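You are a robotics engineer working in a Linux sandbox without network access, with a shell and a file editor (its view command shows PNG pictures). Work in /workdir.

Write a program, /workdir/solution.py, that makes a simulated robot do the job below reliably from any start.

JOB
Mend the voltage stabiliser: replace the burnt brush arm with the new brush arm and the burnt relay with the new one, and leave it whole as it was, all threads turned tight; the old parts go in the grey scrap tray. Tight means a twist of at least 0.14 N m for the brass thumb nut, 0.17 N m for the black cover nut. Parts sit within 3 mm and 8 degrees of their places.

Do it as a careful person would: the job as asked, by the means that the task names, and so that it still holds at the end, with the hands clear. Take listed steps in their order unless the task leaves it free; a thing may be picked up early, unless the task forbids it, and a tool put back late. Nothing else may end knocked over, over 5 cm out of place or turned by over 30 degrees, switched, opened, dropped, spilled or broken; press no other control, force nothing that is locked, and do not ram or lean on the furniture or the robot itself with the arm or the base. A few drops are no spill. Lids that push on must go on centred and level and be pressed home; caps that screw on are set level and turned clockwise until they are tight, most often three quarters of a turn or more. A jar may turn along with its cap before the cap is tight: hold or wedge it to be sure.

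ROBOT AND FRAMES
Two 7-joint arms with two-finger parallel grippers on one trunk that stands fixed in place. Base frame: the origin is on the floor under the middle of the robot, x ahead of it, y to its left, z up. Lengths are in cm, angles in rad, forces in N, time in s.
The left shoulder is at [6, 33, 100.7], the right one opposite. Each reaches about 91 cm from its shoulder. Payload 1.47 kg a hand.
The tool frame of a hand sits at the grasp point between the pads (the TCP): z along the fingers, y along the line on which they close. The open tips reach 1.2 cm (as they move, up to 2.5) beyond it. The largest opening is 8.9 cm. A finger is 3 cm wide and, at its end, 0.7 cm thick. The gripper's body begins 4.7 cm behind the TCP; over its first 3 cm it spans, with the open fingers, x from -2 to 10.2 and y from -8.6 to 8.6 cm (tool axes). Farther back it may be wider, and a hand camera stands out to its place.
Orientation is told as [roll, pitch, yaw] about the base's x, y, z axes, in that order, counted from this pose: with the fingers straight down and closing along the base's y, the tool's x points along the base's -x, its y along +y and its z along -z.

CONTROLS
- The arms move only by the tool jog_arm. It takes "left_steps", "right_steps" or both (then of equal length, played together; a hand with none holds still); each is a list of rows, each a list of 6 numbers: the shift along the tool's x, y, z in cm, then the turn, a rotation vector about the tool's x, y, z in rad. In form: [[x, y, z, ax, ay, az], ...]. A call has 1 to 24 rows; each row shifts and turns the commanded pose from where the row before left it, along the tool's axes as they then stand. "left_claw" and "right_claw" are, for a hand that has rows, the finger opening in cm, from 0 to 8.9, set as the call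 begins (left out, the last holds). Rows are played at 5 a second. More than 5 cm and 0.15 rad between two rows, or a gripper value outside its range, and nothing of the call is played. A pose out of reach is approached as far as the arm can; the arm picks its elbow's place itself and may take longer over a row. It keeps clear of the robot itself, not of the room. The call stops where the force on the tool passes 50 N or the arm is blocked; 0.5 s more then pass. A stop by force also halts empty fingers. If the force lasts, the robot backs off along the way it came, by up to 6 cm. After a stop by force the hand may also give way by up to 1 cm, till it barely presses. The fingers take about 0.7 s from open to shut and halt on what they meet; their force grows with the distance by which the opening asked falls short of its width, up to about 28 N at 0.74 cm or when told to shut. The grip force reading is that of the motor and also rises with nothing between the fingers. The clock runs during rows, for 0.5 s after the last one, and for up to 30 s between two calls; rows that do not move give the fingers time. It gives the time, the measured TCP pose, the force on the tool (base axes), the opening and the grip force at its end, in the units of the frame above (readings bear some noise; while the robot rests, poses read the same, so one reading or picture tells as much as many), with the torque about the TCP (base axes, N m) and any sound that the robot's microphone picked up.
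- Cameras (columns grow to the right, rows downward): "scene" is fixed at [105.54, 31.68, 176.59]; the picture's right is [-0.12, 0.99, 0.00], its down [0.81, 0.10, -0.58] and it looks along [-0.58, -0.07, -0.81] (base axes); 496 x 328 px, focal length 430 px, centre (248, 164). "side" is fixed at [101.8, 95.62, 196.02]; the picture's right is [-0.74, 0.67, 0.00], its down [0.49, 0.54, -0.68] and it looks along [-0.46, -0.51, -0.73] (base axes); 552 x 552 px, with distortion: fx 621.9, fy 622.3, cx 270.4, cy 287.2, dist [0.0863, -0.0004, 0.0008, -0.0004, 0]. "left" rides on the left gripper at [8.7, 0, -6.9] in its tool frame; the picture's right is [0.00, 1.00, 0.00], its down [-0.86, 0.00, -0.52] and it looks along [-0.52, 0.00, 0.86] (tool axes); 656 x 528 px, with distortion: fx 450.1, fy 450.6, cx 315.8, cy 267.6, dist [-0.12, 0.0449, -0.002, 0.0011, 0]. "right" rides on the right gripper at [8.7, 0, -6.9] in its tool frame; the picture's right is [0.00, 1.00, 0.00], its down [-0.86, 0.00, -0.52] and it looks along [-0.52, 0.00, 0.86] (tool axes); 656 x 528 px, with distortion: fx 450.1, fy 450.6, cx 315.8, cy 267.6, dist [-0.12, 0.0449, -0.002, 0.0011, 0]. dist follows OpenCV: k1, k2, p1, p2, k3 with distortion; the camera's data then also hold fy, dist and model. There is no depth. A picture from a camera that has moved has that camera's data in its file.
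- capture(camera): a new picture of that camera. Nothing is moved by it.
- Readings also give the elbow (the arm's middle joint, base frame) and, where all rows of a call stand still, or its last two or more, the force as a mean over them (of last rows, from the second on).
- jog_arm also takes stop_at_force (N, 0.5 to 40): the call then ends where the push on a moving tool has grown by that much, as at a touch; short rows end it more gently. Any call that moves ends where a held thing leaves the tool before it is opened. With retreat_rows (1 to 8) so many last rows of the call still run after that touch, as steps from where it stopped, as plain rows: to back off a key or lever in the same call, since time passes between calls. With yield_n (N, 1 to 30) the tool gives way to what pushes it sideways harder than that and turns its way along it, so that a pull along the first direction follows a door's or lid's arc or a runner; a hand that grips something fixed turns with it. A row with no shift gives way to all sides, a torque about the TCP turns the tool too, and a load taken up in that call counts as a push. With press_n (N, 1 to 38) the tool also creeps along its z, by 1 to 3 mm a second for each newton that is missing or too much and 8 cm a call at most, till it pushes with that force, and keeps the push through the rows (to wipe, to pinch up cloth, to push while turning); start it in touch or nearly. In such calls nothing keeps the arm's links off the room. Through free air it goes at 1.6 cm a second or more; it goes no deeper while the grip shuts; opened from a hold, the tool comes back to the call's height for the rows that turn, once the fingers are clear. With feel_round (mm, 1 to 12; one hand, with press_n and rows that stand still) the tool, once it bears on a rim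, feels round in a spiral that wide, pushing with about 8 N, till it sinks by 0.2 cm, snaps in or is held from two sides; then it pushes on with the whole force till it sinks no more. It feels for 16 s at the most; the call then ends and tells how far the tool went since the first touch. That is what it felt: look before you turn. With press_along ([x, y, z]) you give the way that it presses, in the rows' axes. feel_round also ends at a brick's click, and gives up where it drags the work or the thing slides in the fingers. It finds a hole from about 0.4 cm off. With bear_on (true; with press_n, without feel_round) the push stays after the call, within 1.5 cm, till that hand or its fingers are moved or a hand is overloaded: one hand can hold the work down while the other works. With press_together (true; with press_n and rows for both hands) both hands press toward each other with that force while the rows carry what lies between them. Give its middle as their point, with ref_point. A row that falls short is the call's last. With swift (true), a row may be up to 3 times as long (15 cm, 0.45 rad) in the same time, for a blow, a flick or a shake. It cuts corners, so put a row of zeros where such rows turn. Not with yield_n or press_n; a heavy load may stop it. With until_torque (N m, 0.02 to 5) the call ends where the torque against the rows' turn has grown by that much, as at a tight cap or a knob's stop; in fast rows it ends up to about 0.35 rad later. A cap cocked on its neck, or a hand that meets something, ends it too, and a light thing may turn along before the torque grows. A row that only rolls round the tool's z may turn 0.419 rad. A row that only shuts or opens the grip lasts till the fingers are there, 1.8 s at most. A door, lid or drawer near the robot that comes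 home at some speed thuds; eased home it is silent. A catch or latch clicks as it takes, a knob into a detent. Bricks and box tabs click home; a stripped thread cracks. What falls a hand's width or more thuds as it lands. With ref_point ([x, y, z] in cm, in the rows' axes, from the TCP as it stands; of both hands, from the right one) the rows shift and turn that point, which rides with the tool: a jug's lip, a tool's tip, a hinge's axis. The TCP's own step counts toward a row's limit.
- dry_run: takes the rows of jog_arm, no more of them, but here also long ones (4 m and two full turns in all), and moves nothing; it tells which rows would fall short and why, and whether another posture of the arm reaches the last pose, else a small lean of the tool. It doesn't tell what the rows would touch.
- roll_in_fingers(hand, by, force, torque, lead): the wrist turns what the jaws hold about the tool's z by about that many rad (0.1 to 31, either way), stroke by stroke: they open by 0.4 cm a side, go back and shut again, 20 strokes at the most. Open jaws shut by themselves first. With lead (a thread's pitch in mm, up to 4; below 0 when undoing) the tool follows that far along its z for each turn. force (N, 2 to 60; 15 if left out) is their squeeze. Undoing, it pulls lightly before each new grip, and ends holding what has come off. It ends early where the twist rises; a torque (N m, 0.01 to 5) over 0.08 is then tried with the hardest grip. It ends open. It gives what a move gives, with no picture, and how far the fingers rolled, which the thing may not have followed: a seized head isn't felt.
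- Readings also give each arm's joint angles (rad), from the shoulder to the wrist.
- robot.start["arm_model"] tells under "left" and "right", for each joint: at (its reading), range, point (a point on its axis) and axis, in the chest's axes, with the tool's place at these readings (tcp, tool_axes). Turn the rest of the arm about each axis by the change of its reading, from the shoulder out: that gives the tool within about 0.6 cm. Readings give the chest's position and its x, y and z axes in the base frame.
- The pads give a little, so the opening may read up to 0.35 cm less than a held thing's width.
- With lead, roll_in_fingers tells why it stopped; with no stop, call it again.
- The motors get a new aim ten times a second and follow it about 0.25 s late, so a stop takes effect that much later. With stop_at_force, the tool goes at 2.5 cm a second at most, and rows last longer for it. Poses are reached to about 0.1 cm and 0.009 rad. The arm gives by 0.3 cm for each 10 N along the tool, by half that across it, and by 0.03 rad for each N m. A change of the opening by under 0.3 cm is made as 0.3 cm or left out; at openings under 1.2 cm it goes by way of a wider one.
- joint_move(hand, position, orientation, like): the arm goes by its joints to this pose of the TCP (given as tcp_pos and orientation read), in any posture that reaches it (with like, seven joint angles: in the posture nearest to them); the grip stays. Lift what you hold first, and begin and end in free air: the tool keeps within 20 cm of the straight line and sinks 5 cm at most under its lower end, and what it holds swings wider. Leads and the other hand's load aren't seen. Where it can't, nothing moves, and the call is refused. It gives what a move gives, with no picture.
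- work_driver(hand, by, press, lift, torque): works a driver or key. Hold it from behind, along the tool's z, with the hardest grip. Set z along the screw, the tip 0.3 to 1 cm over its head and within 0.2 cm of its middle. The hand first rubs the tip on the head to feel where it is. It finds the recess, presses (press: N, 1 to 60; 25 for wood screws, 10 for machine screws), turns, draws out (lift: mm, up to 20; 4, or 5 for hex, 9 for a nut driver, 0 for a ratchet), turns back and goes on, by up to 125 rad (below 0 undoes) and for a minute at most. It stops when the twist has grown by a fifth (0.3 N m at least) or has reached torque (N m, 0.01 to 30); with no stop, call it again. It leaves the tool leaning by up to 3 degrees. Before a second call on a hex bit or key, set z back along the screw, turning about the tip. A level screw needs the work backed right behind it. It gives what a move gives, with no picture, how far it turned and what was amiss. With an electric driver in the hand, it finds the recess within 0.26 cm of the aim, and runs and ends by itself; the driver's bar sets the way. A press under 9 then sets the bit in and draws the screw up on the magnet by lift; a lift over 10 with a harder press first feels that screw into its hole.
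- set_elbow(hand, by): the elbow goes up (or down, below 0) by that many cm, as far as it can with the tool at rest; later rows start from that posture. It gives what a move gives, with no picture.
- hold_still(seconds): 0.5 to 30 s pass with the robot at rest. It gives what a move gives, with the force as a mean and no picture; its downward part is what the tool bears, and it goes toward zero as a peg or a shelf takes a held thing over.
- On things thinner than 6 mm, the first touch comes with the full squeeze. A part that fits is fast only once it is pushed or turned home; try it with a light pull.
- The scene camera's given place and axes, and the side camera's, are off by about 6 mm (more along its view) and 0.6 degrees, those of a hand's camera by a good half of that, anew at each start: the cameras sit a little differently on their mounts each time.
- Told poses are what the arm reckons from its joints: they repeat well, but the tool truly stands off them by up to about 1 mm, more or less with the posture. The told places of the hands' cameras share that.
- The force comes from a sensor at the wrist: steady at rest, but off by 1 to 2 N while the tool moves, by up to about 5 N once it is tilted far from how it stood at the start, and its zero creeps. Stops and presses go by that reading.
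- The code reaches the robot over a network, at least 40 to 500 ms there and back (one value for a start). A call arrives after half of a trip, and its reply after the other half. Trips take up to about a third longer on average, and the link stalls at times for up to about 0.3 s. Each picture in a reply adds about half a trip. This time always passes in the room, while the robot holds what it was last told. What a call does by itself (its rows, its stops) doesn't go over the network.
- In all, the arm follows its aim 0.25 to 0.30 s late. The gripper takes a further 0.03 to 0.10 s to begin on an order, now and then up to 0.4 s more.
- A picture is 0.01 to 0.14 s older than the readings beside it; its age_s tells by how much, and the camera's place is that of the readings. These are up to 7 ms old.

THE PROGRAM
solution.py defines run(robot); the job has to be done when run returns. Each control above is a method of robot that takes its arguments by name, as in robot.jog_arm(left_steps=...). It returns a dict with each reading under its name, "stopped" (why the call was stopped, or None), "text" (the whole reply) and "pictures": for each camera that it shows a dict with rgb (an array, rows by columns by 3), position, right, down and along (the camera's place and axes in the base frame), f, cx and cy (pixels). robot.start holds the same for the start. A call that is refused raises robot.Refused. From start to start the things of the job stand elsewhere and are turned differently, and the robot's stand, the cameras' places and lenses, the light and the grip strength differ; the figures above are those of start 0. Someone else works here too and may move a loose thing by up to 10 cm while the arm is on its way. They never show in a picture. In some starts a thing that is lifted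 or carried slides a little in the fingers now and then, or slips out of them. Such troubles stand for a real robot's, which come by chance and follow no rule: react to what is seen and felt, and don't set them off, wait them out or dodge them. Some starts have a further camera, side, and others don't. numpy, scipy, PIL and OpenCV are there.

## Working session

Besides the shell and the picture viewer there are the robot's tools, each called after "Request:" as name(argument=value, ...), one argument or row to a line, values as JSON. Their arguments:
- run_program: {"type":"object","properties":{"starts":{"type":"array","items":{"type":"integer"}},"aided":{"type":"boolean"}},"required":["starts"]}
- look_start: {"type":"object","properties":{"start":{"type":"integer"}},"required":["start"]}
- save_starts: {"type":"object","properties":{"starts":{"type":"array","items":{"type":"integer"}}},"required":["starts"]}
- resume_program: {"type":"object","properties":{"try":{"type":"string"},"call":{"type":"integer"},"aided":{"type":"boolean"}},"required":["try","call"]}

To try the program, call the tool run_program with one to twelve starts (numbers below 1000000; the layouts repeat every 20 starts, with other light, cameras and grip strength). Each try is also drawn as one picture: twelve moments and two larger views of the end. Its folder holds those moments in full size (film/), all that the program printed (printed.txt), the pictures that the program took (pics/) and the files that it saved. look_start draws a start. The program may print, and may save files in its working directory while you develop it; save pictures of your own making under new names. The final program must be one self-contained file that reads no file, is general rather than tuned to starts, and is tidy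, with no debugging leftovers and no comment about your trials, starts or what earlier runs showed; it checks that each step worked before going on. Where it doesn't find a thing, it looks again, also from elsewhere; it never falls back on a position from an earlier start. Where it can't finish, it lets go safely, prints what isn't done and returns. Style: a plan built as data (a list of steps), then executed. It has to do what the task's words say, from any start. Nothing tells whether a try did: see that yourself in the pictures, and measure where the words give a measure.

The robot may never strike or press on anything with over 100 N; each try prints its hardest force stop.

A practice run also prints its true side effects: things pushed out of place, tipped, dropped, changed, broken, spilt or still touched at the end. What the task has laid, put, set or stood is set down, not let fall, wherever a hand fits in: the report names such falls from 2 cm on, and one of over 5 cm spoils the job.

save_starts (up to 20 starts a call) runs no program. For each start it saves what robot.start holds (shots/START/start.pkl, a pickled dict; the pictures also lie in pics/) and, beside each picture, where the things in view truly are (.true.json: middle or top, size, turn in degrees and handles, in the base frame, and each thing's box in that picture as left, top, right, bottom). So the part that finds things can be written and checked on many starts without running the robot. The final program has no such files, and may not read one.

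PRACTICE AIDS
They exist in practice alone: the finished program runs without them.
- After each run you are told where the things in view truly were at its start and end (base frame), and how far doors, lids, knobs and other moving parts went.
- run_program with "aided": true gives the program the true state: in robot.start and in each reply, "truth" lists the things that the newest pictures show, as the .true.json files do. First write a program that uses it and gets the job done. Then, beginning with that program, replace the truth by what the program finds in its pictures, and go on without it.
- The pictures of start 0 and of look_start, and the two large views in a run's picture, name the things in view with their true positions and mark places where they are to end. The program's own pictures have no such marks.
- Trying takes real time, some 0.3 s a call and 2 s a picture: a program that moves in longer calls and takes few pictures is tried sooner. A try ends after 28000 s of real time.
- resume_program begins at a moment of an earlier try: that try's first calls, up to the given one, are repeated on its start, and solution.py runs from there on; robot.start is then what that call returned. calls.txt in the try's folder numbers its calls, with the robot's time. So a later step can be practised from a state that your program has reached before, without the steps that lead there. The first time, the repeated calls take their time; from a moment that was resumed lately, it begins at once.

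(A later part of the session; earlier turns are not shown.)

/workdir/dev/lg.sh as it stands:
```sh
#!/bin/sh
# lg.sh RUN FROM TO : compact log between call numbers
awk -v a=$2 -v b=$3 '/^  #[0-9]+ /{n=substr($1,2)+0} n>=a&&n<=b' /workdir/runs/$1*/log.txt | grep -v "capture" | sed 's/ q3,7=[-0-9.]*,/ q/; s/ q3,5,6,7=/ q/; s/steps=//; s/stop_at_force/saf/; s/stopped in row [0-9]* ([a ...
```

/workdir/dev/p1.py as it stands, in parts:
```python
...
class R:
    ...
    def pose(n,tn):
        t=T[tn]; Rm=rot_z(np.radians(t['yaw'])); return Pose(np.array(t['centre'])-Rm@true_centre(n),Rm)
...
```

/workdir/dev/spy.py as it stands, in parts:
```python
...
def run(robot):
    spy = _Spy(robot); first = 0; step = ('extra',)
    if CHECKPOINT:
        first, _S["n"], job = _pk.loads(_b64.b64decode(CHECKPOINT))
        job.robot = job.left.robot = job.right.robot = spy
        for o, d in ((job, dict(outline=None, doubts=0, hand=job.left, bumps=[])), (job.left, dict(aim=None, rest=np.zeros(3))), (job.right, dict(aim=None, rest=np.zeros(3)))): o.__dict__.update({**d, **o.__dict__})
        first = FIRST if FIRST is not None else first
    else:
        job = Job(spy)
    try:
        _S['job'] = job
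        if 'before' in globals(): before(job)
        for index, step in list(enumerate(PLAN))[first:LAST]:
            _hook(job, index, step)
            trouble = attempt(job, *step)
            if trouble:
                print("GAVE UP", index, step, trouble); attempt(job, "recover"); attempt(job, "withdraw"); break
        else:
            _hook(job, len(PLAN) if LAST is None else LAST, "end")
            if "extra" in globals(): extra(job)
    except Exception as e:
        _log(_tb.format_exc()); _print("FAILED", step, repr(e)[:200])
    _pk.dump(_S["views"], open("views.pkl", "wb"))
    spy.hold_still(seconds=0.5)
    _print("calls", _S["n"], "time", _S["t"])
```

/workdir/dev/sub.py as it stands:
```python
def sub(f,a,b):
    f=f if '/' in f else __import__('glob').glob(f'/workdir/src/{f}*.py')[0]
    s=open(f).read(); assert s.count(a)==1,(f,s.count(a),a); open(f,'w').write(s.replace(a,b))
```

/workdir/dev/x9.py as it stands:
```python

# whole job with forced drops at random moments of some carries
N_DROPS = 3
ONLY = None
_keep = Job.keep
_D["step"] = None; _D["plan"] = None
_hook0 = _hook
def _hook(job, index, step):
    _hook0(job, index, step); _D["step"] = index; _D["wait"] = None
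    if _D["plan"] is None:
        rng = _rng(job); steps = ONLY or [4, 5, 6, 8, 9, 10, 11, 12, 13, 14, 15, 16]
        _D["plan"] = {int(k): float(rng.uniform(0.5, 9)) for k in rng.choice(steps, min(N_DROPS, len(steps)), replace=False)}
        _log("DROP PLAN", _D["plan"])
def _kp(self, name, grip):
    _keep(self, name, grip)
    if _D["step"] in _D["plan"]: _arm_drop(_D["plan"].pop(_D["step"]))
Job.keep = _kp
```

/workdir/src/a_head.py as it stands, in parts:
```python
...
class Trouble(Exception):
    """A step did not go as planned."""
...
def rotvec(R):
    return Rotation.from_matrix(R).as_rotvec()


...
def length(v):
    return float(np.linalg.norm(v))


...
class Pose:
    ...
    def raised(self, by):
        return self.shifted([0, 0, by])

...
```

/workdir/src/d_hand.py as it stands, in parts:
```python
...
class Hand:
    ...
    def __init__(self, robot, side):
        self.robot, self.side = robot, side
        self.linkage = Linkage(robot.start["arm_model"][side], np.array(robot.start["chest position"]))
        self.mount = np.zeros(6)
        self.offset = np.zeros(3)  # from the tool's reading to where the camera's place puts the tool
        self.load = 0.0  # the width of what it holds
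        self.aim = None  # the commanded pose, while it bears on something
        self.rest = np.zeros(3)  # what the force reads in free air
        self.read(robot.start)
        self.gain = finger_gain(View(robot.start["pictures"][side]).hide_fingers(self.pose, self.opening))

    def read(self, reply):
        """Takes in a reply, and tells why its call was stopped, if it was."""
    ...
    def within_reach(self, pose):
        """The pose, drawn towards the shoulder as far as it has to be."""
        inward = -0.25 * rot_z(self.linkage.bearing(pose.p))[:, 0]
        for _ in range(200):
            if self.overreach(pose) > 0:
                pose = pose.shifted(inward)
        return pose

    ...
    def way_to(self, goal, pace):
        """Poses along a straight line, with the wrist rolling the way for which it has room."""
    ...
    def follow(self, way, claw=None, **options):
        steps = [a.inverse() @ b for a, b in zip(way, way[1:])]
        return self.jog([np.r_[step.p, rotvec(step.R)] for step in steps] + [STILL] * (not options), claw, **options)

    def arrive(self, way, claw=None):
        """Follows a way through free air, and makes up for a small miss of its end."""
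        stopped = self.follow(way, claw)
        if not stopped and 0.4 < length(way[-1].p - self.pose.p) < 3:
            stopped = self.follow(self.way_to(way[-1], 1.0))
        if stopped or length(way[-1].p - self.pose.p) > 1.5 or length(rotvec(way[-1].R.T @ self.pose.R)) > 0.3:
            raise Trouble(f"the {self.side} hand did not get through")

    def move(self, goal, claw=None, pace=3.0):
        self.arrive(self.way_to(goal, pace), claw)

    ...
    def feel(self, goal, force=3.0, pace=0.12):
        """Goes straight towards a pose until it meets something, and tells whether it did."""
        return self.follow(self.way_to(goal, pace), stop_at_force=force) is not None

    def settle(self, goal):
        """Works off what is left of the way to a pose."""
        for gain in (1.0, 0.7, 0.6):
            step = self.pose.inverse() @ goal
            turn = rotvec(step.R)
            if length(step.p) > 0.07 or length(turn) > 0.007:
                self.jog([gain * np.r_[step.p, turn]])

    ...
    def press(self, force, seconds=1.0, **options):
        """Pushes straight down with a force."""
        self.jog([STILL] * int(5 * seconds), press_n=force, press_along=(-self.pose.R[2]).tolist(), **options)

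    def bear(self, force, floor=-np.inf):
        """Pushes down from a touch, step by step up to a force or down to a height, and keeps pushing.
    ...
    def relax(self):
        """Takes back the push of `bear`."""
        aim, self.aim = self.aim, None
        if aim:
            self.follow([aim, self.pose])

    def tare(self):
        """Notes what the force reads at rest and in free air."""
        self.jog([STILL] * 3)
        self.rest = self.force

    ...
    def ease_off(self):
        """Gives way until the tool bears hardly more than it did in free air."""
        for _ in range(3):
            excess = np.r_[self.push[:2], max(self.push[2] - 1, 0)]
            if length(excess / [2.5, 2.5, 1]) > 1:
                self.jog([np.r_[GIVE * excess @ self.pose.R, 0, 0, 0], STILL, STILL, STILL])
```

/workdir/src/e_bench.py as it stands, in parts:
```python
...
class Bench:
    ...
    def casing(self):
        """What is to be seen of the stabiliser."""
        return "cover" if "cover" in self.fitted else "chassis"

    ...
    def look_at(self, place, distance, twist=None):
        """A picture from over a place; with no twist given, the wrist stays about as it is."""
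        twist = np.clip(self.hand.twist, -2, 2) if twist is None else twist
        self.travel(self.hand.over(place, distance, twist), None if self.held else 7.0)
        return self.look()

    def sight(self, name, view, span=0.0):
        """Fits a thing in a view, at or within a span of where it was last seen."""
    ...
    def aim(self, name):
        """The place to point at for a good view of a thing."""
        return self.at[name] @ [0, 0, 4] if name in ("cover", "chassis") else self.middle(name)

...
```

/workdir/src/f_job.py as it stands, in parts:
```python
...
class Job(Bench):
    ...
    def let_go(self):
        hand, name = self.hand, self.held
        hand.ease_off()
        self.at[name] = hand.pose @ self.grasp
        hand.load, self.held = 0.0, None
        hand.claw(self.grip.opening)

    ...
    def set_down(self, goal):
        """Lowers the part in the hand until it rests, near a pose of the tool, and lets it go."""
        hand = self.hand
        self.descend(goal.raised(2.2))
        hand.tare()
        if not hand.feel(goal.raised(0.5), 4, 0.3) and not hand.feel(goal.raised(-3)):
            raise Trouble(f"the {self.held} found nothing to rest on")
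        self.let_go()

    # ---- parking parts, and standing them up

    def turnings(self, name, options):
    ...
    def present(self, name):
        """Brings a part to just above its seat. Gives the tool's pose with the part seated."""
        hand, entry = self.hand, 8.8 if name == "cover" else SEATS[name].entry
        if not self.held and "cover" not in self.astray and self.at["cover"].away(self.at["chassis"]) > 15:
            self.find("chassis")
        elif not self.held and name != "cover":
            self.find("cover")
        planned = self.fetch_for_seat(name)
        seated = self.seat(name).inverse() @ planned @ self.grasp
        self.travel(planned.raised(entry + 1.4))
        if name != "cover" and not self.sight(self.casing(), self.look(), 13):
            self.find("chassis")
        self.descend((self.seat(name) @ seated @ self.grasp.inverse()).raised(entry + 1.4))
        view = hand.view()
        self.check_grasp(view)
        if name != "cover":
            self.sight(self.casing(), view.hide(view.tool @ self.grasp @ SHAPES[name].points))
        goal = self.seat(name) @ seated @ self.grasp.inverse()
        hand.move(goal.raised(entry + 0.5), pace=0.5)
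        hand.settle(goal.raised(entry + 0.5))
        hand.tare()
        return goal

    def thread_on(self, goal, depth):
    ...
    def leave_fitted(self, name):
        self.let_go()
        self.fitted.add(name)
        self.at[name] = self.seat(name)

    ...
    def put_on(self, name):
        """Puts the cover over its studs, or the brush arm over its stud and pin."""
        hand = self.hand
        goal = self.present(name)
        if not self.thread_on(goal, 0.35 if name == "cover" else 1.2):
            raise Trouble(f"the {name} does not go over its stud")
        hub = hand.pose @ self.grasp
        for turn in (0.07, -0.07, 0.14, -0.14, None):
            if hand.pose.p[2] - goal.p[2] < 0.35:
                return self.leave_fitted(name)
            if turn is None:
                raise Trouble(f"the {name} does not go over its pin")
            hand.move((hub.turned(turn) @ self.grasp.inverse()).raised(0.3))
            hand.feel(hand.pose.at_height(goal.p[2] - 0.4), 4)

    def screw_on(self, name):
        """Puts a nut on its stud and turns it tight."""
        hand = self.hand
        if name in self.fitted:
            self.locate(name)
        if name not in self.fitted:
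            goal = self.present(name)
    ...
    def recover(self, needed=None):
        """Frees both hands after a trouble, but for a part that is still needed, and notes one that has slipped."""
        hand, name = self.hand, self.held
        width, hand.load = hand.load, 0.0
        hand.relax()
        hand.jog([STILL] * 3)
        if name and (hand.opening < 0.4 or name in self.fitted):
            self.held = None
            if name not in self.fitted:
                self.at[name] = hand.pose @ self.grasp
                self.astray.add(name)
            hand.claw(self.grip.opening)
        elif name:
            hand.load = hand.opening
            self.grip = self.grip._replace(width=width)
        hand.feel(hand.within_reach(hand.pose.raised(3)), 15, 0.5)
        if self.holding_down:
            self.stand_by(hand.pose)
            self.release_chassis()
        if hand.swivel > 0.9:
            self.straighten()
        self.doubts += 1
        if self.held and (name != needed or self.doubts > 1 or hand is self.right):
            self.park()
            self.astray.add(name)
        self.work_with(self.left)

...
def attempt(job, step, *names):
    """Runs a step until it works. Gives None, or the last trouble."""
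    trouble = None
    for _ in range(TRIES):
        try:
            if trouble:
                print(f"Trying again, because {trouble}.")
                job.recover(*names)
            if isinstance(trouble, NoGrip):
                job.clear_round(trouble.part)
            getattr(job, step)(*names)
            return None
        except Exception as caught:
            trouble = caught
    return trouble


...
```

```bash
cd /workdir && cat runs/051_start404/printed.txt | cut -c1-150; grep -n "FORCED" runs/051_start404/log.txt runs/051_start418/log.txt; sh dev/lg.sh 051_start404 351 470 170 | grep -v "look_at>travel\|match chassis\|cpu" | head -120
```

```text
drop brass nut 281
T#283 the part slipped from the fingers
Trying again, because the part slipped from the fingers.
drop new arm 368
T#370 the part slipped from the fingers
Trying again, because the part slipped from the fingers.
T#452 the new arm is not to be seen
Trying again, because the new arm is not to be seen.
T#537 the new arm is not to be seen
Trying again, because the new arm is not to be seen.
T#624 the new arm is not to be seen
Trying again, because the new arm is not to be seen.
T#697 the new arm is not to be seen
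Trying again, because the new arm is not to be seen.
T#788 there is no way to grip the new arm
GAVE UP 10 ('put_on', 'new arm') there is no way to grip the new arm
calls 792 time 1618.0
runs/051_start404/log.txt:379:FORCED DROP brass nut
runs/051_start404/log.txt:513:FORCED DROP new arm
runs/051_start418/log.txt:464:FORCED DROP new arm
 TRUE burnt brush arm 65.1 -29.8 77.0 -46.0 9
 match burnt arm n20 (64.17,-28.54,76.89 y-50.0 t0.0) -> (64.21,-28.74,76.29 y-45.9 t10.0) mid[65.22, -29.76, 77.05] g0.96
 match burnt arm n5 (64.21,-28.74,76.29 y-45.9 t10.0) -> (64.19,-28.75,76.31 y-45.8 t10.5) mid[65.22, -29.77, 77.08] g0.96
 match burnt arm n5 (64.11,-28.59,77.27 y-45.9 t170.0) -> None mid g0.00
 match burnt arm n5 (66.24,-30.78,77.81 y134.1 t170.0) -> (66.26,-30.81,77.65 y134.0 t172.0) mid[65.22, -29.77, 76.95] g0.72
 match burnt arm n5 (66.34,-30.93,76.82 y134.1 t10.0) -> None mid g0.00
STEP 10 ('put_on', 'new arm') call 351 t585.5 level 75.89
 match new arm n5 (66.96,-11.64,77.29 y-71.7 t0.0) -> (66.99,-11.62,77.29 y-71.7 t0.0) mid[67.48, -13.09, 77.79] g0.83
 #356 t595.2 descend>travel 9:[-0.1,1.2,4.91,0.3,0.13,-0.98] claw=6.0 > p[66.29,-12.75,83.55] F[-0.1,0.0,-0.8] Tz0.02 w6.04 q-0.42,0.0,0.99,1.1 
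 #357 t596.2 descend>feel 2:[0.43,0.64,0.12,0,-0.01,0.0] saf=7 > p[66.9,-13.19,83.68] F[0.2,0.4,-1.4] Tz0.0 w6.04 q-0.41,0.01,1.06,1.09 
 match new arm n5 (66.99,-11.62,77.29 y-71.7 t0.0) -> (66.98,-11.66,77.29 y-71.8 t0.0) mid[67.47, -13.13, 77.79] g0.96
 #359 t597.3 reach>move 2:[0,-0.01,0] > p[66.89,-13.19,83.68] F[0.0,0.2,-1.0] Tz0.0 w6.04 q-0.41,0.01,1.06,1.09 
 #360 t599.7 reach>feel 9:[-1.36,0,3.08] saf=6 > p[66.92,-13.26,80.3] F[0.0,0.1,-0.9] Tz0.03 w6.04 q-0.41,0.01,1.0,1.1 
 #361 t600.5 reach>settle 1:[0.01,-0.08,-0.01] > p[66.93,-13.18,80.3] F[-0.3,0.0,-1.0] Tz0.02 w6.04 q-0.41,0.01,0.97,1.1 
 #362 t601.2 reach>settle 1:[-0.02,-0.01,-0.02,0.01,0,-0.0] > p[66.93,-13.1,80.36] F[0.3,0.1,-1.2] Tz0.03 w6.04 q-0.41,0.01,1.0,1.11 
 #363 t602.0 reach>settle 1:[-0.04,0.04,0.01] > p[66.88,-13.17,80.33] F[-0.2,0.4,-0.7] Tz0.0 w6.04 q-0.41,0.01,1.0,1.11 
 #364 t603.5 shut_on>claw 1:[0] claw=0.0 > p[66.88,-13.18,80.32] F[-0.1,0.13,-1.06] Tz0.01 w4.87 q-0.41,0.01,1.0,1.11 
 match new arm n4 (66.92,-11.61,77.32 y-71.7 t0.2) -> (66.93,-11.61,77.26 y-71.7 t0.5) mid[67.42, -13.09, 77.76] g0.56
 #366 t605.1 lift_out>feel 4:[0.49,0,-1.1] saf=9 > p[66.83,-13.17,81.5] F[0.1,-0.3,-1.1] Tz0.05 w4.87 q-0.41,0.01,1.02,1.1 
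 #367 t606.2 travel>move 2:[-0.01,-0.41,-0.66] > p[66.48,-12.89,82.13] F[0.1,0.1,-0.9] Tz0.01 w4.87 q-0.41,0.0,0.99,1.1 
 #368 t610.8 descend>travel 20:[39.39,-34.05,2.23,0.47,-0.06,-1.3] > p[58.88,41.67,91.87] F[-0.3,-0.2,-0.6] Tz-0.03 w4.87 q-0.94,0.02,1.06,1.57 
FORCED DROP new arm
 #369 t612.0 descend>travel 2:[0] claw=5.47 > p[58.85,41.69,91.86] F[-0.07,-0.35,-0.92] Tz-0.01 w5.39 q-0.95,0.02,1.06,1.57 
 #370 t613.4 descend>travel 2:[0] claw=0.0 > p[58.86,41.69,91.86] F[-0.05,-0.34,-0.82] Tz-0.01 w0.0 q-0.95,0.02,1.06,1.57 
TROUBLE the part slipped from the fingers @ descend>travel>arrive>follow>jog>read
PRINT Trying again, because the part slipped from the fingers.
 #371 t614.6 recover 3:[0] > p[58.86,41.69,91.86] F[-0.02,-0.32,-0.83] Tz-0.02 w0.0 q-0.95,0.02,1.06,1.57 
 #372 t615.7 recover>claw 1:[0] claw=6.0 > p[58.86,41.69,91.86] F[-0.05,-0.37,-0.83] Tz-0.01 w6.01 q-0.95,0.02,1.06,1.57 
 #373 t617.7 recover>feel 7:[1.03,-0.07,-2.82] saf=15 > p[58.9,41.7,94.91] F[-0.1,-0.2,-0.7] Tz-0.02 w6.01 q-0.96,-0.0,1.13,1.57 
 #374 t620.3 straighten>feel 10:[1.72,-0.12,-4.69] saf=15 > p[58.9,41.68,99.86] F[0.1,-0.3,-1.0] Tz-0.01 w6.01 q-0.98,-0.04,1.26,1.56 
 #375 t622.8 straighten>swing joint_move > p[53.41,40.76,101.88] F[0.2,-0.1,-0.9] Tz0.0 w6.01 q-0.11,0.0,1.25,-0.0 
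 TRUE new brush arm 58.4 41.8 76.8 133.0 90
 match cover n5 (63.97,36.06,75.09 y91.7 t0.0) -> (64.01,36.06,75.09 y91.9 t0.0) mid[64.01, 36.06, 85.99] g0.98
 match new arm n20 (51.89,27.59,77.59 y180.0 t0.0) -> (52.06,24.41,77.26 y90.1 t85.2) mid[51.56, 25.96, 77.3] g0.25
 match new arm n5 (52.06,24.41,77.26 y90.1 t85.2) -> (51.64,24.00,76.75 y90.6 t86.4) mid[51.13, 25.54, 76.62] g0.21
 match new arm n5 (51.06,24.41,77.34 y90.1 t94.8) -> (51.07,24.40,77.43 y90.9 t94.9) mid[51.54, 25.94, 77.17] g0.15
 match new arm n5 (51.05,27.51,77.34 y-89.9 t94.8) -> (51.18,26.94,77.03 y-89.4 t94.6) mid[51.69, 25.4, 77.1] g0.13
 match new arm n5 (52.05,27.51,77.26 y-89.9 t85.2) -> (51.61,27.09,76.40 y-89.4 t86.4) mid[51.12, 25.54, 76.58] g0.21
 match cover n5 (64.01,36.06,75.09 y91.9 t0.0) -> (63.99,36.07,75.09 y91.9 t0.0) mid[63.99, 36.07, 85.99] g0.99
 match new arm n16 (50.74,46.34,76.74 y-90.0 t180.0) -> (51.43,45.10,76.32 y-89.9 t91.1) mid[50.93, 43.55, 76.3] g0.15
 match new arm n5 (51.43,45.10,76.32 y-89.9 t91.1) -> (51.43,44.96,76.33 y-90.0 t91.1) mid[50.93, 43.41, 76.29] g0.19
 match new arm n5 (50.43,45.10,76.30 y-89.9 t88.9) -> (50.36,45.14,75.61 y-89.9 t114.5) mid[50.82, 43.59, 75.4] g0.12
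 match new arm n5 (50.43,42.00,76.27 y90.1 t88.9) -> (50.37,42.04,75.58 y90.0 t114.5) mid[50.82, 43.59, 75.4] g0.12
 match new arm n5 (51.43,42.00,76.29 y90.1 t91.1) -> (51.43,41.79,76.25 y90.0 t91.1) mid[50.93, 43.34, 76.29] g0.20
 match new arm n16 (47.99,49.59,78.64 y0.0 t180.0) -> (51.36,52.56,74.17 y-31.6 t80.7) mid[51.12, 52.41, 75.78] g0.15
 match new arm n5 (51.36,52.56,74.17 y-31.6 t80.7) -> (51.23,52.25,74.08 y0.7 t79.0) mid[51.03, 52.25, 75.7] g0.11
 match new arm n5 (50.38,52.57,74.34 y-31.6 t99.3) -> (50.14,52.56,73.93 y-12.6 t101.2) mid[50.94, 52.5, 75.36] g0.12
 match new arm n5 (50.87,52.26,77.38 y148.4 t99.3) -> (50.83,52.33,77.35 y157.8 t101.5) mid[51.01, 52.46, 75.74] g0.18
 match new arm n5 (51.86,52.26,77.22 y148.4 t80.7) -> (51.81,52.46,77.12 y156.4 t79.0) mid[51.03, 52.58, 75.7] g0.13
 match cover n5 (63.99,36.07,75.09 y91.9 t0.0) -> (63.95,36.06,75.09 y91.9 t0.0) mid[63.95, 36.06, 85.99] g0.73
 match new arm n20 (64.48,16.92,76.19 y-20.0 t0.0) -> (58.19,17.73,77.18 y11.5 t89.5) mid[58.29, 17.25, 78.74] g0.43
 match new arm n5 (58.19,17.73,77.18 y11.5 t89.5) -> (58.18,17.77,77.31 y-150.9 t90.2) mid[58.2, 17.26, 78.86] g0.51
 match new arm n5 (58.23,16.73,77.19 y11.5 t90.5) -> (58.20,16.72,77.20 y71.4 t90.2) mid[58.19, 17.22, 78.75] g0.24
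 match new arm n5 (58.40,16.77,80.29 y-168.5 t90.5) -> (58.37,16.74,80.31 y-41.6 t90.1) mid[58.36, 17.24, 78.76] g0.22
 match new arm n5 (58.35,17.77,80.28 y-168.5 t89.5) -> (58.15,17.76,80.39 y1.0 t90.0) mid[58.2, 17.27, 78.84] g0.49
 match new arm n5 (58.18,17.77,77.31 y-150.9 t90.2) -> (58.19,17.85,77.54 y-179.7 t89.7) mid[58.2, 17.35, 79.09] g0.31
 match new arm n5 (58.24,16.77,77.31 y-150.9 t89.8) -> None mid g0.00
 match new arm n5 (58.22,16.76,80.41 y29.1 t89.8) -> None mid g0.00
 match new arm n5 (58.15,17.75,80.41 y29.1 t90.2) -> (58.01,17.84,80.72 y8.1 t90.0) mid[58.18, 17.35, 79.18] g0.23
 match new arm n20 (59.77,18.20,78.86 y-120.0 t0.0) -> (58.86,17.83,77.35 y142.9 t87.9) mid[58.83, 17.38, 78.91] g0.39
 match new arm n5 (58.86,17.83,77.35 y142.9 t87.9) -> (58.72,17.83,77.39 y87.8 t88.1) mid[58.75, 17.38, 78.95] g0.46
 match new arm n5 (58.93,16.83,77.38 y142.9 t92.1) -> (58.92,16.83,77.41 y132.2 t92.1) mid[58.84, 17.38, 78.94] g0.10
 match new arm n5 (58.79,16.94,80.48 y-37.1 t92.1) -> (58.90,16.91,80.23 y-27.2 t93.2) mid[58.98, 17.34, 78.66] g0.17
 match new arm n5 (58.72,17.93,80.44 y-37.1 t87.9) -> (58.74,17.94,80.83 y-149.7 t89.4) mid[58.76, 17.42, 79.29] g0.43
 match new arm n20 (81.54,48.84,78.09 y90.0 t0.0) -> (51.83,57.00,76.66 y-4.6 t72.0) mid[51.84, 57.02, 78.29] g0.21
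 match new arm n5 (51.83,57.00,76.66 y-4.6 t72.0) -> (51.79,56.98,76.56 y-4.0 t70.5) mid[51.83, 56.94, 78.19] g0.26
 match new arm n5 (50.89,57.12,76.97 y-4.6 t108.0) -> (50.67,57.14,76.63 y-3.6 t112.5) mid[51.72, 57.04, 77.87] g0.13
 match new arm n5 (51.85,57.04,79.92 y175.4 t108.0) -> (52.03,56.91,79.68 y176.6 t112.5) mid[51.89, 56.95, 78.06] g0.18
 match new arm n5 (52.79,56.93,79.61 y175.4 t72.0) -> (52.82,56.91,79.48 y176.0 t70.5) mid[51.83, 56.94, 78.19] g0.25
 match cover n5 (63.95,36.06,75.09 y91.9 t0.0) -> (63.99,36.09,75.09 y91.9 t0.0) mid[63.99, 36.09, 85.99] g0.98
 match new arm n20 (63.21,12.26,80.69 y-10.0 t0.0) -> (65.56,17.93,77.53 y2.2 t91.3) mid[67.11, 17.49, 77.26] g0.40
 match new arm n5 (65.56,17.93,77.53 y2.2 t91.3) -> (65.53,17.92,77.32 y1.2 t89.3) mid[67.07, 17.46, 77.09] g0.40
 match new arm n5 (65.60,16.93,77.51 y2.2 t88.7) -> (65.54,16.93,77.27 y2.2 t89.1) mid[67.03, 17.49, 76.94] g0.10
 match new arm n5 (68.65,17.05,76.99 y-177.8 t88.7) -> (68.51,17.00,76.23 y-177.9 t93.1) mid[66.96, 17.44, 76.49] g0.13
 match new arm n5 (68.62,18.05,77.01 y-177.8 t91.3) -> (68.62,18.04,77.06 y-177.9 t91.4) mid[67.1, 17.49, 77.25] g0.44
 match new arm n5 (68.62,18.04,77.06 y-177.9 t91.4) -> (68.69,18.11,77.13 y-178.0 t85.8) mid[67.16, 17.56, 77.15] g0.25
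 match new arm n5 (68.65,17.04,77.04 y-177.9 t88.6) -> (68.95,17.02,76.73 y-177.7 t99.6) mid[67.39, 17.45, 76.53] g0.10
 match new arm n5 (65.58,16.93,77.44 y2.1 t88.6) -> (65.58,16.97,76.99 y2.0 t96.0) mid[67.12, 17.52, 76.96] g0.17
 match new arm n5 (65.54,17.93,77.46 y2.1 t91.4) -> (65.44,18.00,77.07 y2.2 t85.9) mid[67.01, 17.56, 77.17] g0.33
 match new arm n18 (68.62,17.36,76.25 y-170.0 t0.0) -> (64.80,17.98,77.05 y2.5 t85.9) mid[66.34, 17.55, 77.33] g0.31
 match new arm n5 (64.80,17.98,77.05 y2.5 t85.9) -> (64.85,17.95,76.57 y3.1 t85.9) mid[66.34, 17.53, 77.07] g0.32
 match new arm n5 (64.83,16.98,77.12 y2.5 t94.1) -> (65.03,16.99,77.13 y2.0 t94.1) mid[66.56, 17.54, 77.14] g0.23
 match new arm n5 (67.89,17.12,77.62 y-177.5 t94.1) -> (67.99,17.04,76.94 y-177.5 t97.0) mid[66.44, 17.47, 76.69] g0.26
 match new arm n5 (67.85,18.12,77.55 y-177.5 t85.9) -> (67.97,18.12,77.62 y-177.6 t86.0) mid[66.46, 17.56, 77.44] g0.24
 match new arm n20 (51.53,66.59,78.09 y-140.0 t0.0) -> (50.66,66.04,76.64 y-89.8 t179.6) mid[50.66, 64.48, 76.14] g0.23
 match new arm n5 (50.66,66.04,76.64 y-89.8 t179.6) -> (50.73,65.56,75.98 y-89.9 t156.3) mid[50.53, 64.01, 75.52] g0.24
 match new arm n5 (50.65,66.03,75.64 y-89.8 t0.4) -> (50.33,65.52,75.06 y-89.8 t23.8) mid[50.53, 63.98, 75.52] g0.07
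 match new arm n5 (50.66,62.93,75.64 y90.2 t0.4) -> (50.66,62.94,75.64 y90.2 t0.4) mid[50.66, 64.49, 76.14] g0.05
 match new arm n5 (50.67,62.94,76.64 y90.2 t179.6) -> (50.67,62.94,76.64 y90.2 t179.6) mid[50.66, 64.49, 76.14] g0.21
 match new arm n20 (63.17,12.53,81.19 y-60.0 t0.0) -> (57.67,5.07,78.67 y-87.8 t97.2) mid[58.22, 3.56, 78.46] g0.46
 match new arm n5 (57.67,5.07,78.67 y-87.8 t97.2) -> (57.75,5.16,77.88 y-87.7 t99.0) mid[58.31, 3.64, 77.65] g0.48
 match new arm n5 (58.66,5.13,78.54 y-87.8 t82.8) -> (58.60,5.10,79.01 y-87.4 t83.7) mid[58.18, 3.53, 78.87] g0.13
 match new arm n5 (58.78,2.04,78.25 y92.2 t82.8) -> (58.75,2.08,78.62 y93.3 t84.0) mid[58.16, 3.56, 78.98] g0.06
 match new arm n5 (57.79,1.99,78.38 y92.2 t97.2) -> (57.86,2.06,77.75 y92.4 t98.7) mid[58.29, 3.63, 77.83] g0.47
 match new arm n5 (57.75,5.16,77.88 y-87.7 t99.0) -> (58.06,4.78,78.79 y-87.9 t106.8) mid[58.59, 3.34, 78.25] g0.24
 match new arm n5 (58.74,5.21,77.73 y-87.7 t81.0) -> (59.07,4.90,78.49 y-87.8 t77.6) mid[58.64, 3.36, 78.2] g0.18
 match new arm n5 (58.87,2.13,77.42 y92.3 t81.0) -> (58.85,1.89,77.66 y85.0 t82.6) mid[58.49, 3.42, 78.1] g0.17
 match new arm n5 (57.88,2.08,77.57 y92.3 t99.0) -> (58.27,1.84,77.79 y92.5 t97.4) mid[58.7, 3.38, 78.13] g0.22
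 match new arm n20 (58.71,1.69,77.65 y90.0 t0.0) -> (59.56,2.38,77.52 y93.0 t102.1) mid[58.99, 3.9, 77.32] g0.29
 match new arm n5 (59.56,2.38,77.52 y93.0 t102.1) -> (59.57,2.38,77.56 y92.8 t103.0) mid[59.0, 3.9, 77.37] g0.33
 match new arm n5 (58.59,2.32,77.31 y93.0 t77.9) -> (58.58,2.29,77.28 y93.5 t78.7) mid[58.97, 3.87, 77.24] g0.37
 match new arm n5 (58.42,5.41,77.12 y-87.0 t77.9) -> (58.46,5.44,77.21 y-87.5 t77.1) mid[59.01, 3.91, 77.39] g0.29
 match new arm n5 (59.40,5.47,77.33 y-87.0 t102.1) -> (59.43,5.49,77.43 y-87.4 t102.6) mid[59.01, 3.92, 77.38] g0.39
TROUBLE the new arm is not to be seen @ attempt>put_on>present>fetch_for_seat>find>locate
PRINT Trying again, because the new arm is not to be seen.
 #453 t812.2 recover 3:[0] > p[58.24,3.78,89.68] F[0.15,-0.07,-0.82] Tz0.01 w7.01 q0.83,-0.51,1.16,-1.19 
 #454 t814.2 recover>feel 7:[-0.01,-0.01,-3.0] saf=15 > p[58.27,3.79,92.72] F[0.1,0.1,-1.0] Tz0.0 w7.01 q0.84,-0.48,1.22,-1.21 
 match cover n5 (63.99,36.09,75.09 y91.9 t0.0) -> (63.98,36.06,75.09 y91.8 t0.0) mid[63.98, 36.06, 85.99] g0.99
 match new arm n16 (50.74,35.64,76.29 y90.0 t180.0) -> (51.52,38.34,75.82 y-87.5 t78.2) mid[51.1, 36.81, 76.19] g0.26
 match new arm n5 (51.52,38.34,75.82 y-87.5 t78.2) -> (51.14,38.16,74.91 y-88.9 t64.2) mid[50.72, 36.62, 75.22] g0.19
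 match new arm n5 (50.54,38.33,76.03 y-87.5 t101.8) -> (50.23,38.20,75.35 y-89.4 t116.5) mid[50.7, 36.66, 75.16] g0.10
 match new arm n5 (50.68,35.28,76.57 y92.5 t101.8) -> None mid g0.00
 match new arm n5 (51.65,35.29,76.36 y92.5 t78.2) -> (51.41,35.02,75.55 y91.6 t73.8) mid[50.89, 36.56, 75.43] g0.06
 match cover n5 (63.98,36.06,75.09 y91.8 t0.0) -> (64.00,36.05,75.09 y91.9 t0.0) mid[64.0, 36.05, 85.99] g0.99
 match new arm n16 (50.74,41.24,76.74 y90.0 t180.0) -> (51.45,44.71,76.36 y-90.0 t90.9) mid[50.95, 43.16, 76.34] g0.18
 match new arm n5 (51.45,44.71,76.36 y-90.0 t90.9) -> (51.45,44.73,76.37 y-89.9 t90.9) mid[50.95, 43.18, 76.33] g0.19
 match new arm n5 (50.45,44.71,76.35 y-90.0 t89.1) -> (50.37,44.70,75.63 y-89.8 t114.6) mid[50.83, 43.15, 75.43] g0.09
 match new arm n5 (50.45,41.61,76.31 y90.0 t89.1) -> (50.38,41.57,75.62 y90.2 t114.6) mid[50.83, 43.13, 75.43] g0.10
 match new arm n5 (51.45,41.61,76.33 y90.0 t90.9) -> (51.45,41.62,76.31 y90.0 t90.9) mid[50.95, 43.17, 76.33] g0.19
```

```bash
cd /workdir && cp -r src old/src_051 && cat > /tmp/e1.py <<'EOF'
exec(open('/workdir/dev/sub.py').read())
sub('f_job','''        hand.move(goal.raised(entry + 0.5), pace=0.5)
        hand.settle(goal.raised(entry + 0.5))
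        hand.tare()
        return goal
''','''        hand.tare()
        if hand.feel(goal.raised(entry + 0.5), 4, 0.3):
            self.doubts += 1
            raise Trouble(f"the {name} meets something above its seat")
        hand.settle(goal.raised(entry + 0.5))
        return goal
''')
sub('f_job','''            goal = self.present(name)
            hand.feel(goal, 3, 0.1)
            for reach in (2, 4, 4):
                if hand.pose.p[2] - goal.p[2] > 0.6:
                    hand.press(8, 0.4, feel_round=reach)
                    hand.ease_off()
            if hand.pose.p[2] - goal.p[2] > 0.68:
                raise Trouble(f"the {name} does not find its slots")
            hand.bear(36, goal.p[2] - 0.2)
            hand.relax()
            self.leave_fitted(name)
''','''            goal = self.present(name)
            hand.feel(goal.raised(-0.4), 3, 0.1)
            touched = hand.pose.p[2]
            for reach in (2, 4, 4):
                hand.press(8, 0.4, feel_round=reach)
                entered = hand.pose.p[2] < max(touched - 0.15, goal.p[2] + 0.58)
                hand.ease_off()
                if entered:
                    break
            else:
                raise Trouble(f"the {name} does not find its slots")
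            hand.bear(36, touched - 0.9)
            hand.relax()
            hand.ease_off()
            if not hand.feel(hand.pose.raised(0.8), 4, 0.08):
                raise Trouble(f"the {name} is not held by its socket")
            self.leave_fitted(name)
''')
sub('f_job','''        hand.feel(hand.within_reach(hand.pose.raised(3)), 15, 0.5)
        if self.holding_down:
''','''        if hand.feel(hand.within_reach(hand.pose.raised(3)), 15, 0.5) and self.held:
            self.let_go()
            self.astray.add(name)
            hand.feel(hand.within_reach(hand.pose.raised(3)), 15, 0.5)
        if self.holding_down:
''')
sub('f_job','''        self.doubts += 1
        if self.held and (name != needed''','''        if hand.wary and self.held:
            self.sight(self.casing(), self.look_at(self.aim(self.casing()), 22), 13)
        self.doubts += 1
        if self.held and (name != needed''')
sub('f_job','''            getattr(job, step)(*names)
            return None
''','''            getattr(job, step)(*names)
            job.left.wary = job.right.wary = False
            return None
''')
sub('d_hand','''        self.rest = np.zeros(3)  # what the force reads in free air
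''','''        self.rest = np.zeros(3)  # what the force reads in free air
        self.wary = False  # whether it has run into something, and now feels its way
''')
sub('d_hand','''        stopped = self.follow(way, claw)
        if not stopped and 0.4 < length(way[-1].p - self.pose.p) < 3:
            stopped = self.follow(self.way_to(way[-1], 1.0))
        if stopped or length(way[-1].p - self.pose.p) > 1.5 or length(rotvec(way[-1].R.T @ self.pose.R)) > 0.3:
            raise''','''        guard = {"stop_at_force": 14} if self.wary else {}
        stopped = self.follow(way, claw, **guard)
        if not stopped and 0.4 < length(way[-1].p - self.pose.p) < 3:
            stopped = self.follow(self.way_to(way[-1], 1.0), stop_at_force=14)
        if stopped or length(way[-1].p - self.pose.p) > 1.5 or length(rotvec(way[-1].R.T @ self.pose.R)) > 0.3:
            self.wary = True
            raise''')
EOF
python /tmp/e1.py && sed -i 's/dict(aim=None, rest=np.zeros(3))/dict(aim=None, rest=np.zeros(3), wary=False)/g' dev/spy.py && sh dev/lg.sh 041_start310 160 200 200 | grep -v match | head -60; grep -h "did not get through" runs/031_start123/log.txt runs/031_start134/log.txt runs/045*/log.txt | head
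```

```text
 #161 t332.8 reach>move 2:[0.04,-0.02,0] > p[57.38,15.19,90.4] F[0.4,-0.1,0.3] Tz-0.01 w3.4 q0.305 
 #162 t334.9 reach>feel 7:[-0.03,-0.02,2.61,0,0.01,-0.0] saf=6 > p[57.3,15.22,87.74] F[0.5,0.1,0.3] Tz-0.01 w3.4 q0.312 
 #163 t336.0 shut_on>claw 1:[0] claw=0.0 > p[57.3,15.21,87.75] F[0.62,-0.27,0.41] Tz0.04 w2.33 q0.312 
 #165 t337.8 lift_out>feel 4:[0,0,-1.2] saf=9 > p[57.24,15.18,87.78] F[-1.5,-0.9,0.7] Tz-0.11 w2.33 q0.311 STOP 
TROUBLE the first cover nut is caught @ run>attempt>take_off>fetch>take>lift_out
PRINT Trying again, because the first cover nut is caught.
 #166 t339.1 recover 3:[0] > p[57.24,15.18,87.78] F[-2.3,-0.25,0.95] Tz-0.02 w2.33 q0.311 
 #167 t340.6 recover>feel 7:[0,-0.01,-3.0] saf=15 > p[57.32,15.21,87.8] F[2.1,-0.5,0.5] Tz-0.07 w2.33 q0.316 STOP 
 #168 t342.7 travel>move 4:[0.03,-0.02,-3.88] > p[57.41,15.22,91.89] F[0.5,0.1,0.4] Tz-0.01 w0.0 q0.318 STOP the held thing left the tool
TROUBLE the part slipped from the fingers @ travel>move>arrive>follow>jog>read
PRINT Trying again, because the part slipped from the fingers.
 #169 t343.4 recover 3:[0] > p[57.4,15.23,91.94] F[0.42,-0.01,0.28] Tz-0.02 w0.0 q0.318 STOP the held thing left the tool
 #170 t344.8 recover>claw 1:[0] claw=3.44 > p[57.4,15.23,91.92] F[0.48,-0.04,0.26] Tz-0.02 w3.4 q0.318 
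 #171 t346.9 recover>feel 7:[0.01,-0.01,-3.0] saf=15 > p[57.38,15.24,94.97] F[0.7,-0.2,0.1] Tz-0.02 w3.4 q0.319 
 #172 t348.2 look_at>travel 3:[0.07,0,-3.95,0,0,0.01] claw=7.0 > p[57.43,15.22,98.97] F[0.4,0.1,0.2] Tz-0.02 w6.99 q0.312 
 TRUE voltage stabiliser 55.8 22.7 81.1 -115.0 0
 TRUE red steel cover 55.8 22.7 82.4 -115.0 0
 TRUE black cover nut 56.4 14.6 85.8 -108.0 0
 #174 t352.5 look_at>travel 16:[0,0.01,0,0,0,2.0] claw=7.0 > p[57.42,15.17,98.91] F[0.5,0.0,0.3] Tz-0.01 w6.99 q-1.656 
 #176 t358.4 look_at>travel 24:[-0.03,-0.01,-0.01,0,0,-3.31] claw=7.0 > p[57.43,15.18,98.9] F[0.7,-0.2,0.3] Tz-0.01 w6.99 q1.599 
 #177 t360.3 look_at>travel 6:[0.01,-0.01,0,0,0,-0.69] claw=7.0 > p[57.42,15.22,98.9] F[0.5,0.0,0.2] Tz-0.02 w6.99 q2.274 
 #179 t363.1 look_at>travel 2:[-0.08,-1.2,1.17,0,0.01,0.01] claw=7.0 > p[56.38,14.65,97.74] F[0.6,0.0,0.3] Tz-0.02 w6.99 q2.283 
 #181 t367.4 look_at>travel 16:[-0.03,-0.02,-0.01,0,0,2.0] claw=7.0 > p[56.37,14.63,97.73] F[0.6,-0.2,0.3] Tz-0.02 w6.99 q0.323 
 #183 t371.7 look_at>travel 16:[0.04,0,-0.03,0,0,2.0] claw=7.0 > p[56.38,14.61,97.75] F[0.6,0.0,0.4] Tz-0.02 w6.99 q-1.662 
 cpu 1.8
 #185 t377.8 descend>travel 16:[-0.01,0.05,5.31,0,0,-2.03] claw=3.44 > p[56.38,14.61,92.51] F[0.6,0.1,0.5] Tz-0.02 w3.4 q0.325 
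 #186 t379.5 descend>feel 5:[-0.05,0.02,2.19,0,0.01,-0.01] saf=7 > p[56.3,14.66,90.25] F[0.6,0.2,0.4] Tz-0.02 w3.4 q0.339 
 #188 t381.0 reach>move 2:[0.13,0.04,0,0,-0.01,0.0] > p[56.46,14.64,90.29] F[0.7,0.1,0.1] Tz-0.02 w3.4 q0.339 
 #189 t383.1 reach>feel 7:[-0.03,0.02,2.58] saf=6 > p[56.46,14.58,87.7] F[0.6,0.1,0.3] Tz-0.02 w3.4 q0.337 
 #190 t384.3 shut_on>claw 1:[0] claw=0.0 > p[56.45,14.61,87.66] F[0.35,0.53,0.5] Tz-0.09 w2.29 q0.337 
 #192 t386.0 lift_out>feel 4:[0,0,-1.2] saf=9 > p[56.41,14.61,87.66] F[-0.2,1.0,0.3] Tz0.01 w2.29 q0.337 STOP 
TROUBLE the first cover nut is caught @ run>attempt>take_off>fetch>take>lift_out
PRINT GAVE UP 4 ('take_off', 'first cover nut') the first cover nut is caught
 #193 t387.3 recover 3:[0] > p[56.41,14.61,87.66] F[-0.51,0.5,0.55] Tz0.02 w2.29 q0.335 
 #194 t388.9 recover>feel 7:[-0.01,-0.01,-3.0] saf=15 > p[56.26,14.61,87.64] F[-4.6,1.9,0.2] Tz0.05 w2.29 q0.335 STOP 
 #195 t390.3 travel>move 3:[-0.03,-0.01,-2.93] > p[56.25,15.28,90.27] F[1.0,4.6,-21.9] Tz-0.09 w2.44 q0.325 
 #196 t391.4 travel>move 2:[0,0.67,-0.3,0.01,0,0.01] > p[56.25,14.46,90.45] F[0.6,4.9,-21.8] Tz-0.08 w2.44 q0.339 
 #197 t392.5 travel>move 2:[-0.01,0,-1.23] > p[56.21,14.2,92.02] F[-1.9,2.4,-16.4] Tz-0.06 w2.29 q0.347 
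 #198 t393.2 travel>move 2:[0.04,-0.26,0.35,0,-0.01,-0.0] > p[56.59,13.94,92.49] F[0.5,0.1,0.8] Tz-0.03 w0.0 q0.347 STOP the held thing left the tool
TROUBLE the part slipped from the fingers @ travel>move>arrive>follow>jog>read
PRINT Trying again, because the part slipped from the fingers.
 #199 t394.5 recover 3:[0] > p[56.58,13.95,92.47] F[0.62,0.03,0.37] Tz-0.02 w0.0 q0.347 
 #200 t396.1 recover>claw 1:[0] claw=3.44 > p[56.59,13.95,92.47] F[0.6,0.0,0.31] Tz-0.02 w3.4 q0.347 
TROUBLE the left hand did not get through @ fetch_for_seat>find>locate>look_at>travel>arrive
TROUBLE the left hand did not get through @ plug_in>present>find>look_at>travel>arrive
TROUBLE the left hand did not get through @ plug_in>present>find>look_at>travel>arrive
CASE END new relay the left hand did not get through
TROUBLE the left hand did not get through @ extra>_case>_hover_drop>descend>travel>arrive
TROUBLE the left hand did not get through @ stand_up>park>set_down>descend>travel>arrive
PRINT Trying again, because the left hand did not get through.
TROUBLE the left hand did not get through @ withdraw>park>set_down>descend>travel>arrive
PRINT Trying again, because the left hand did not get through.
```

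```bash
cd /workdir && grep -h "DROP PLAN" runs/051_start406/log.txt runs/051_start412/log.txt; head -3 runs/051_start406/calls.txt; cat dev/build.py; ls runs | tail -3
```

```text
DROP PLAN {12: 6.5540710263710364, 14: 3.371343408456215, 13: 2.0446200340254492}
DROP PLAN {13: 1.4954491273705472, 15: 2.363805322214022, 10: 1.7554720070429113}
1 1.6 s joint_move
2 1.8 s capture
3 7.5 s jog_arm
import sys,glob,base64,argparse
a=argparse.ArgumentParser(); a.add_argument('--final',action='store_true'); a.add_argument('--ck'); a.add_argument('--first',type=int); a.add_argument('--last',type=int); a.add_argument('--extra'); a.add_argument('-v',action='store_true')
a=a.parse_args()
s=''.join(open(f).read() for f in sorted(glob.glob('/workdir/src/?_*.py')))
if not a.final:
    ck=''
    if a.ck:
        run,i=a.ck.split(':'); f=glob.glob(f'/workdir/runs/{run}*/ck{int(i):02d}_*.pkl')[0]; ck=base64.b64encode(open(f,'rb').read()).decode(); print(f)
    s+=f'\nCHECKPOINT={ck!r}\nFIRST={a.first}\nLAST={a.last}\nVERBOSE={a.v}\n'+open('/workdir/dev/spy.py').read()
    if a.extra: s+=open(a.extra).read()
compile(s,'solution.py','exec')
open('/workdir/solution.py','w').write(s)
051_start413
051_start417
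051_start418
```

```bash
cd /workdir && (cat dev/x7.py dev/x9.py; echo '_D["plan"] = {13: 2.0446}') > /tmp/x.py && python dev/build.py --ck 051_start406:13 --last 14 --extra /tmp/x.py; cat runs/051_start406/printed.txt | head -3; ls runs/049*/ | head -30
```

```text
/workdir/runs/051_start406/ck13_515.pkl
T#197 the part slipped from the fingers
Trying again, because the part slipped from the fingers.
drop burnt relay 472
calls.txt
ck10_369.pkl
ck11_444.pkl
ck12_518.pkl
ck13_580.pkl
ck14_644.pkl
ck15_669.pkl
ck16_764.pkl
ck17_847.pkl
ck18_847.pkl
ck19_850.pkl
film
film.png
log.txt
pics
printed.txt
solution.py
views.pkl
```

Request:
resume_program(
  try="051_start406",
  call=515,
  aided=true,
)

```text
start 406: the program ran to its end; ended at 1474 s after 264 calls; force stops 0; side effects: vs relay is still touched; picture: runs/052_start406/film.png
truly, at the start (base frame, cm): voltage stabiliser middle [51.7, 12.0, 81.1], turned -51.0 degrees; new brush arm middle [59.0, -7.9, 77.6], turned -98.0 degrees; red steel cover middle [51.7, 12.0, 82.4], turned -51.0 degrees; new relay middle [65.0, -8.7, 78.9], turned -98.0 degrees; black cover nut middle [59.2, 9.1, 85.8], turned -51.0 degrees; black cover nut middle [44.2, 14.9, 85.8], turned -51.0 degrees; scrap top [66.5, -24.5, 76.4], turned -105.0 degrees; green spares tray middle [62.0, -8.2, 76.8], turned -98.0 degrees
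truly, at the end (base frame, cm): voltage stabiliser middle [51.7, 12.0, 81.1], turned -51.0 degrees; new brush arm middle [51.4, 13.0, 81.8], turned -50.0 degrees; red steel cover middle [57.0, 38.0, 81.6], turned 7.0 degrees; new relay middle [54.1, 7.7, 80.6], turned -51.0 degrees; brass thumb nut middle [50.4, 14.2, 83.3], turned -43.0 degrees; black cover nut middle [47.1, -4.9, 76.8], turned -116.0 degrees; black cover nut middle [64.9, 20.1, 76.8], turned 35.0 degrees; burnt brush arm middle [66.6, -23.3, 77.0], turned -44.0 degrees; burnt relay middle [65.9, -27.9, 77.4], turned 46.0 degrees; scrap top [66.6, -24.6, 76.4], turned -105.0 degrees; green spares tray middle [62.0, -8.2, 76.8], turned -98.0 degrees; grey scrap tray middle [66.6, -24.6, 77.4], turned -105.0 degrees; soldering iron cord middle [82.1, 28.5, 76.7]; large screwdriver middle [91.0, 33.5, 77.1], turned -15.0 degrees; steel parts dish middle [87.0, -18.0, 77.0], turned -90.0 degrees
truly, parts that move: nipper handle turns from 0 (shut) to 30 (open) degrees: 29.8 at the start, 29.8 to 29.8 on the way, 29.8 at the end; iron temperature wheel turns from -125 (shut) to 125 (open) degrees: 25 at the start, 25 to 25 on the way, 25 at the end
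drop new relay 528
T#530 the part slipped from the fingers
Trying again, because the part slipped from the fingers.
T#539 the new relay meets something above its seat
Trying again, because the new relay meets something above its seat.
T#577 the new relay is no longer where it was
Trying again, because the new relay is no longer where it was.
T#604 the new relay is no longer where it was
Trying again, because the new relay is no longer where it was.
calls 779 time 1474.2
```

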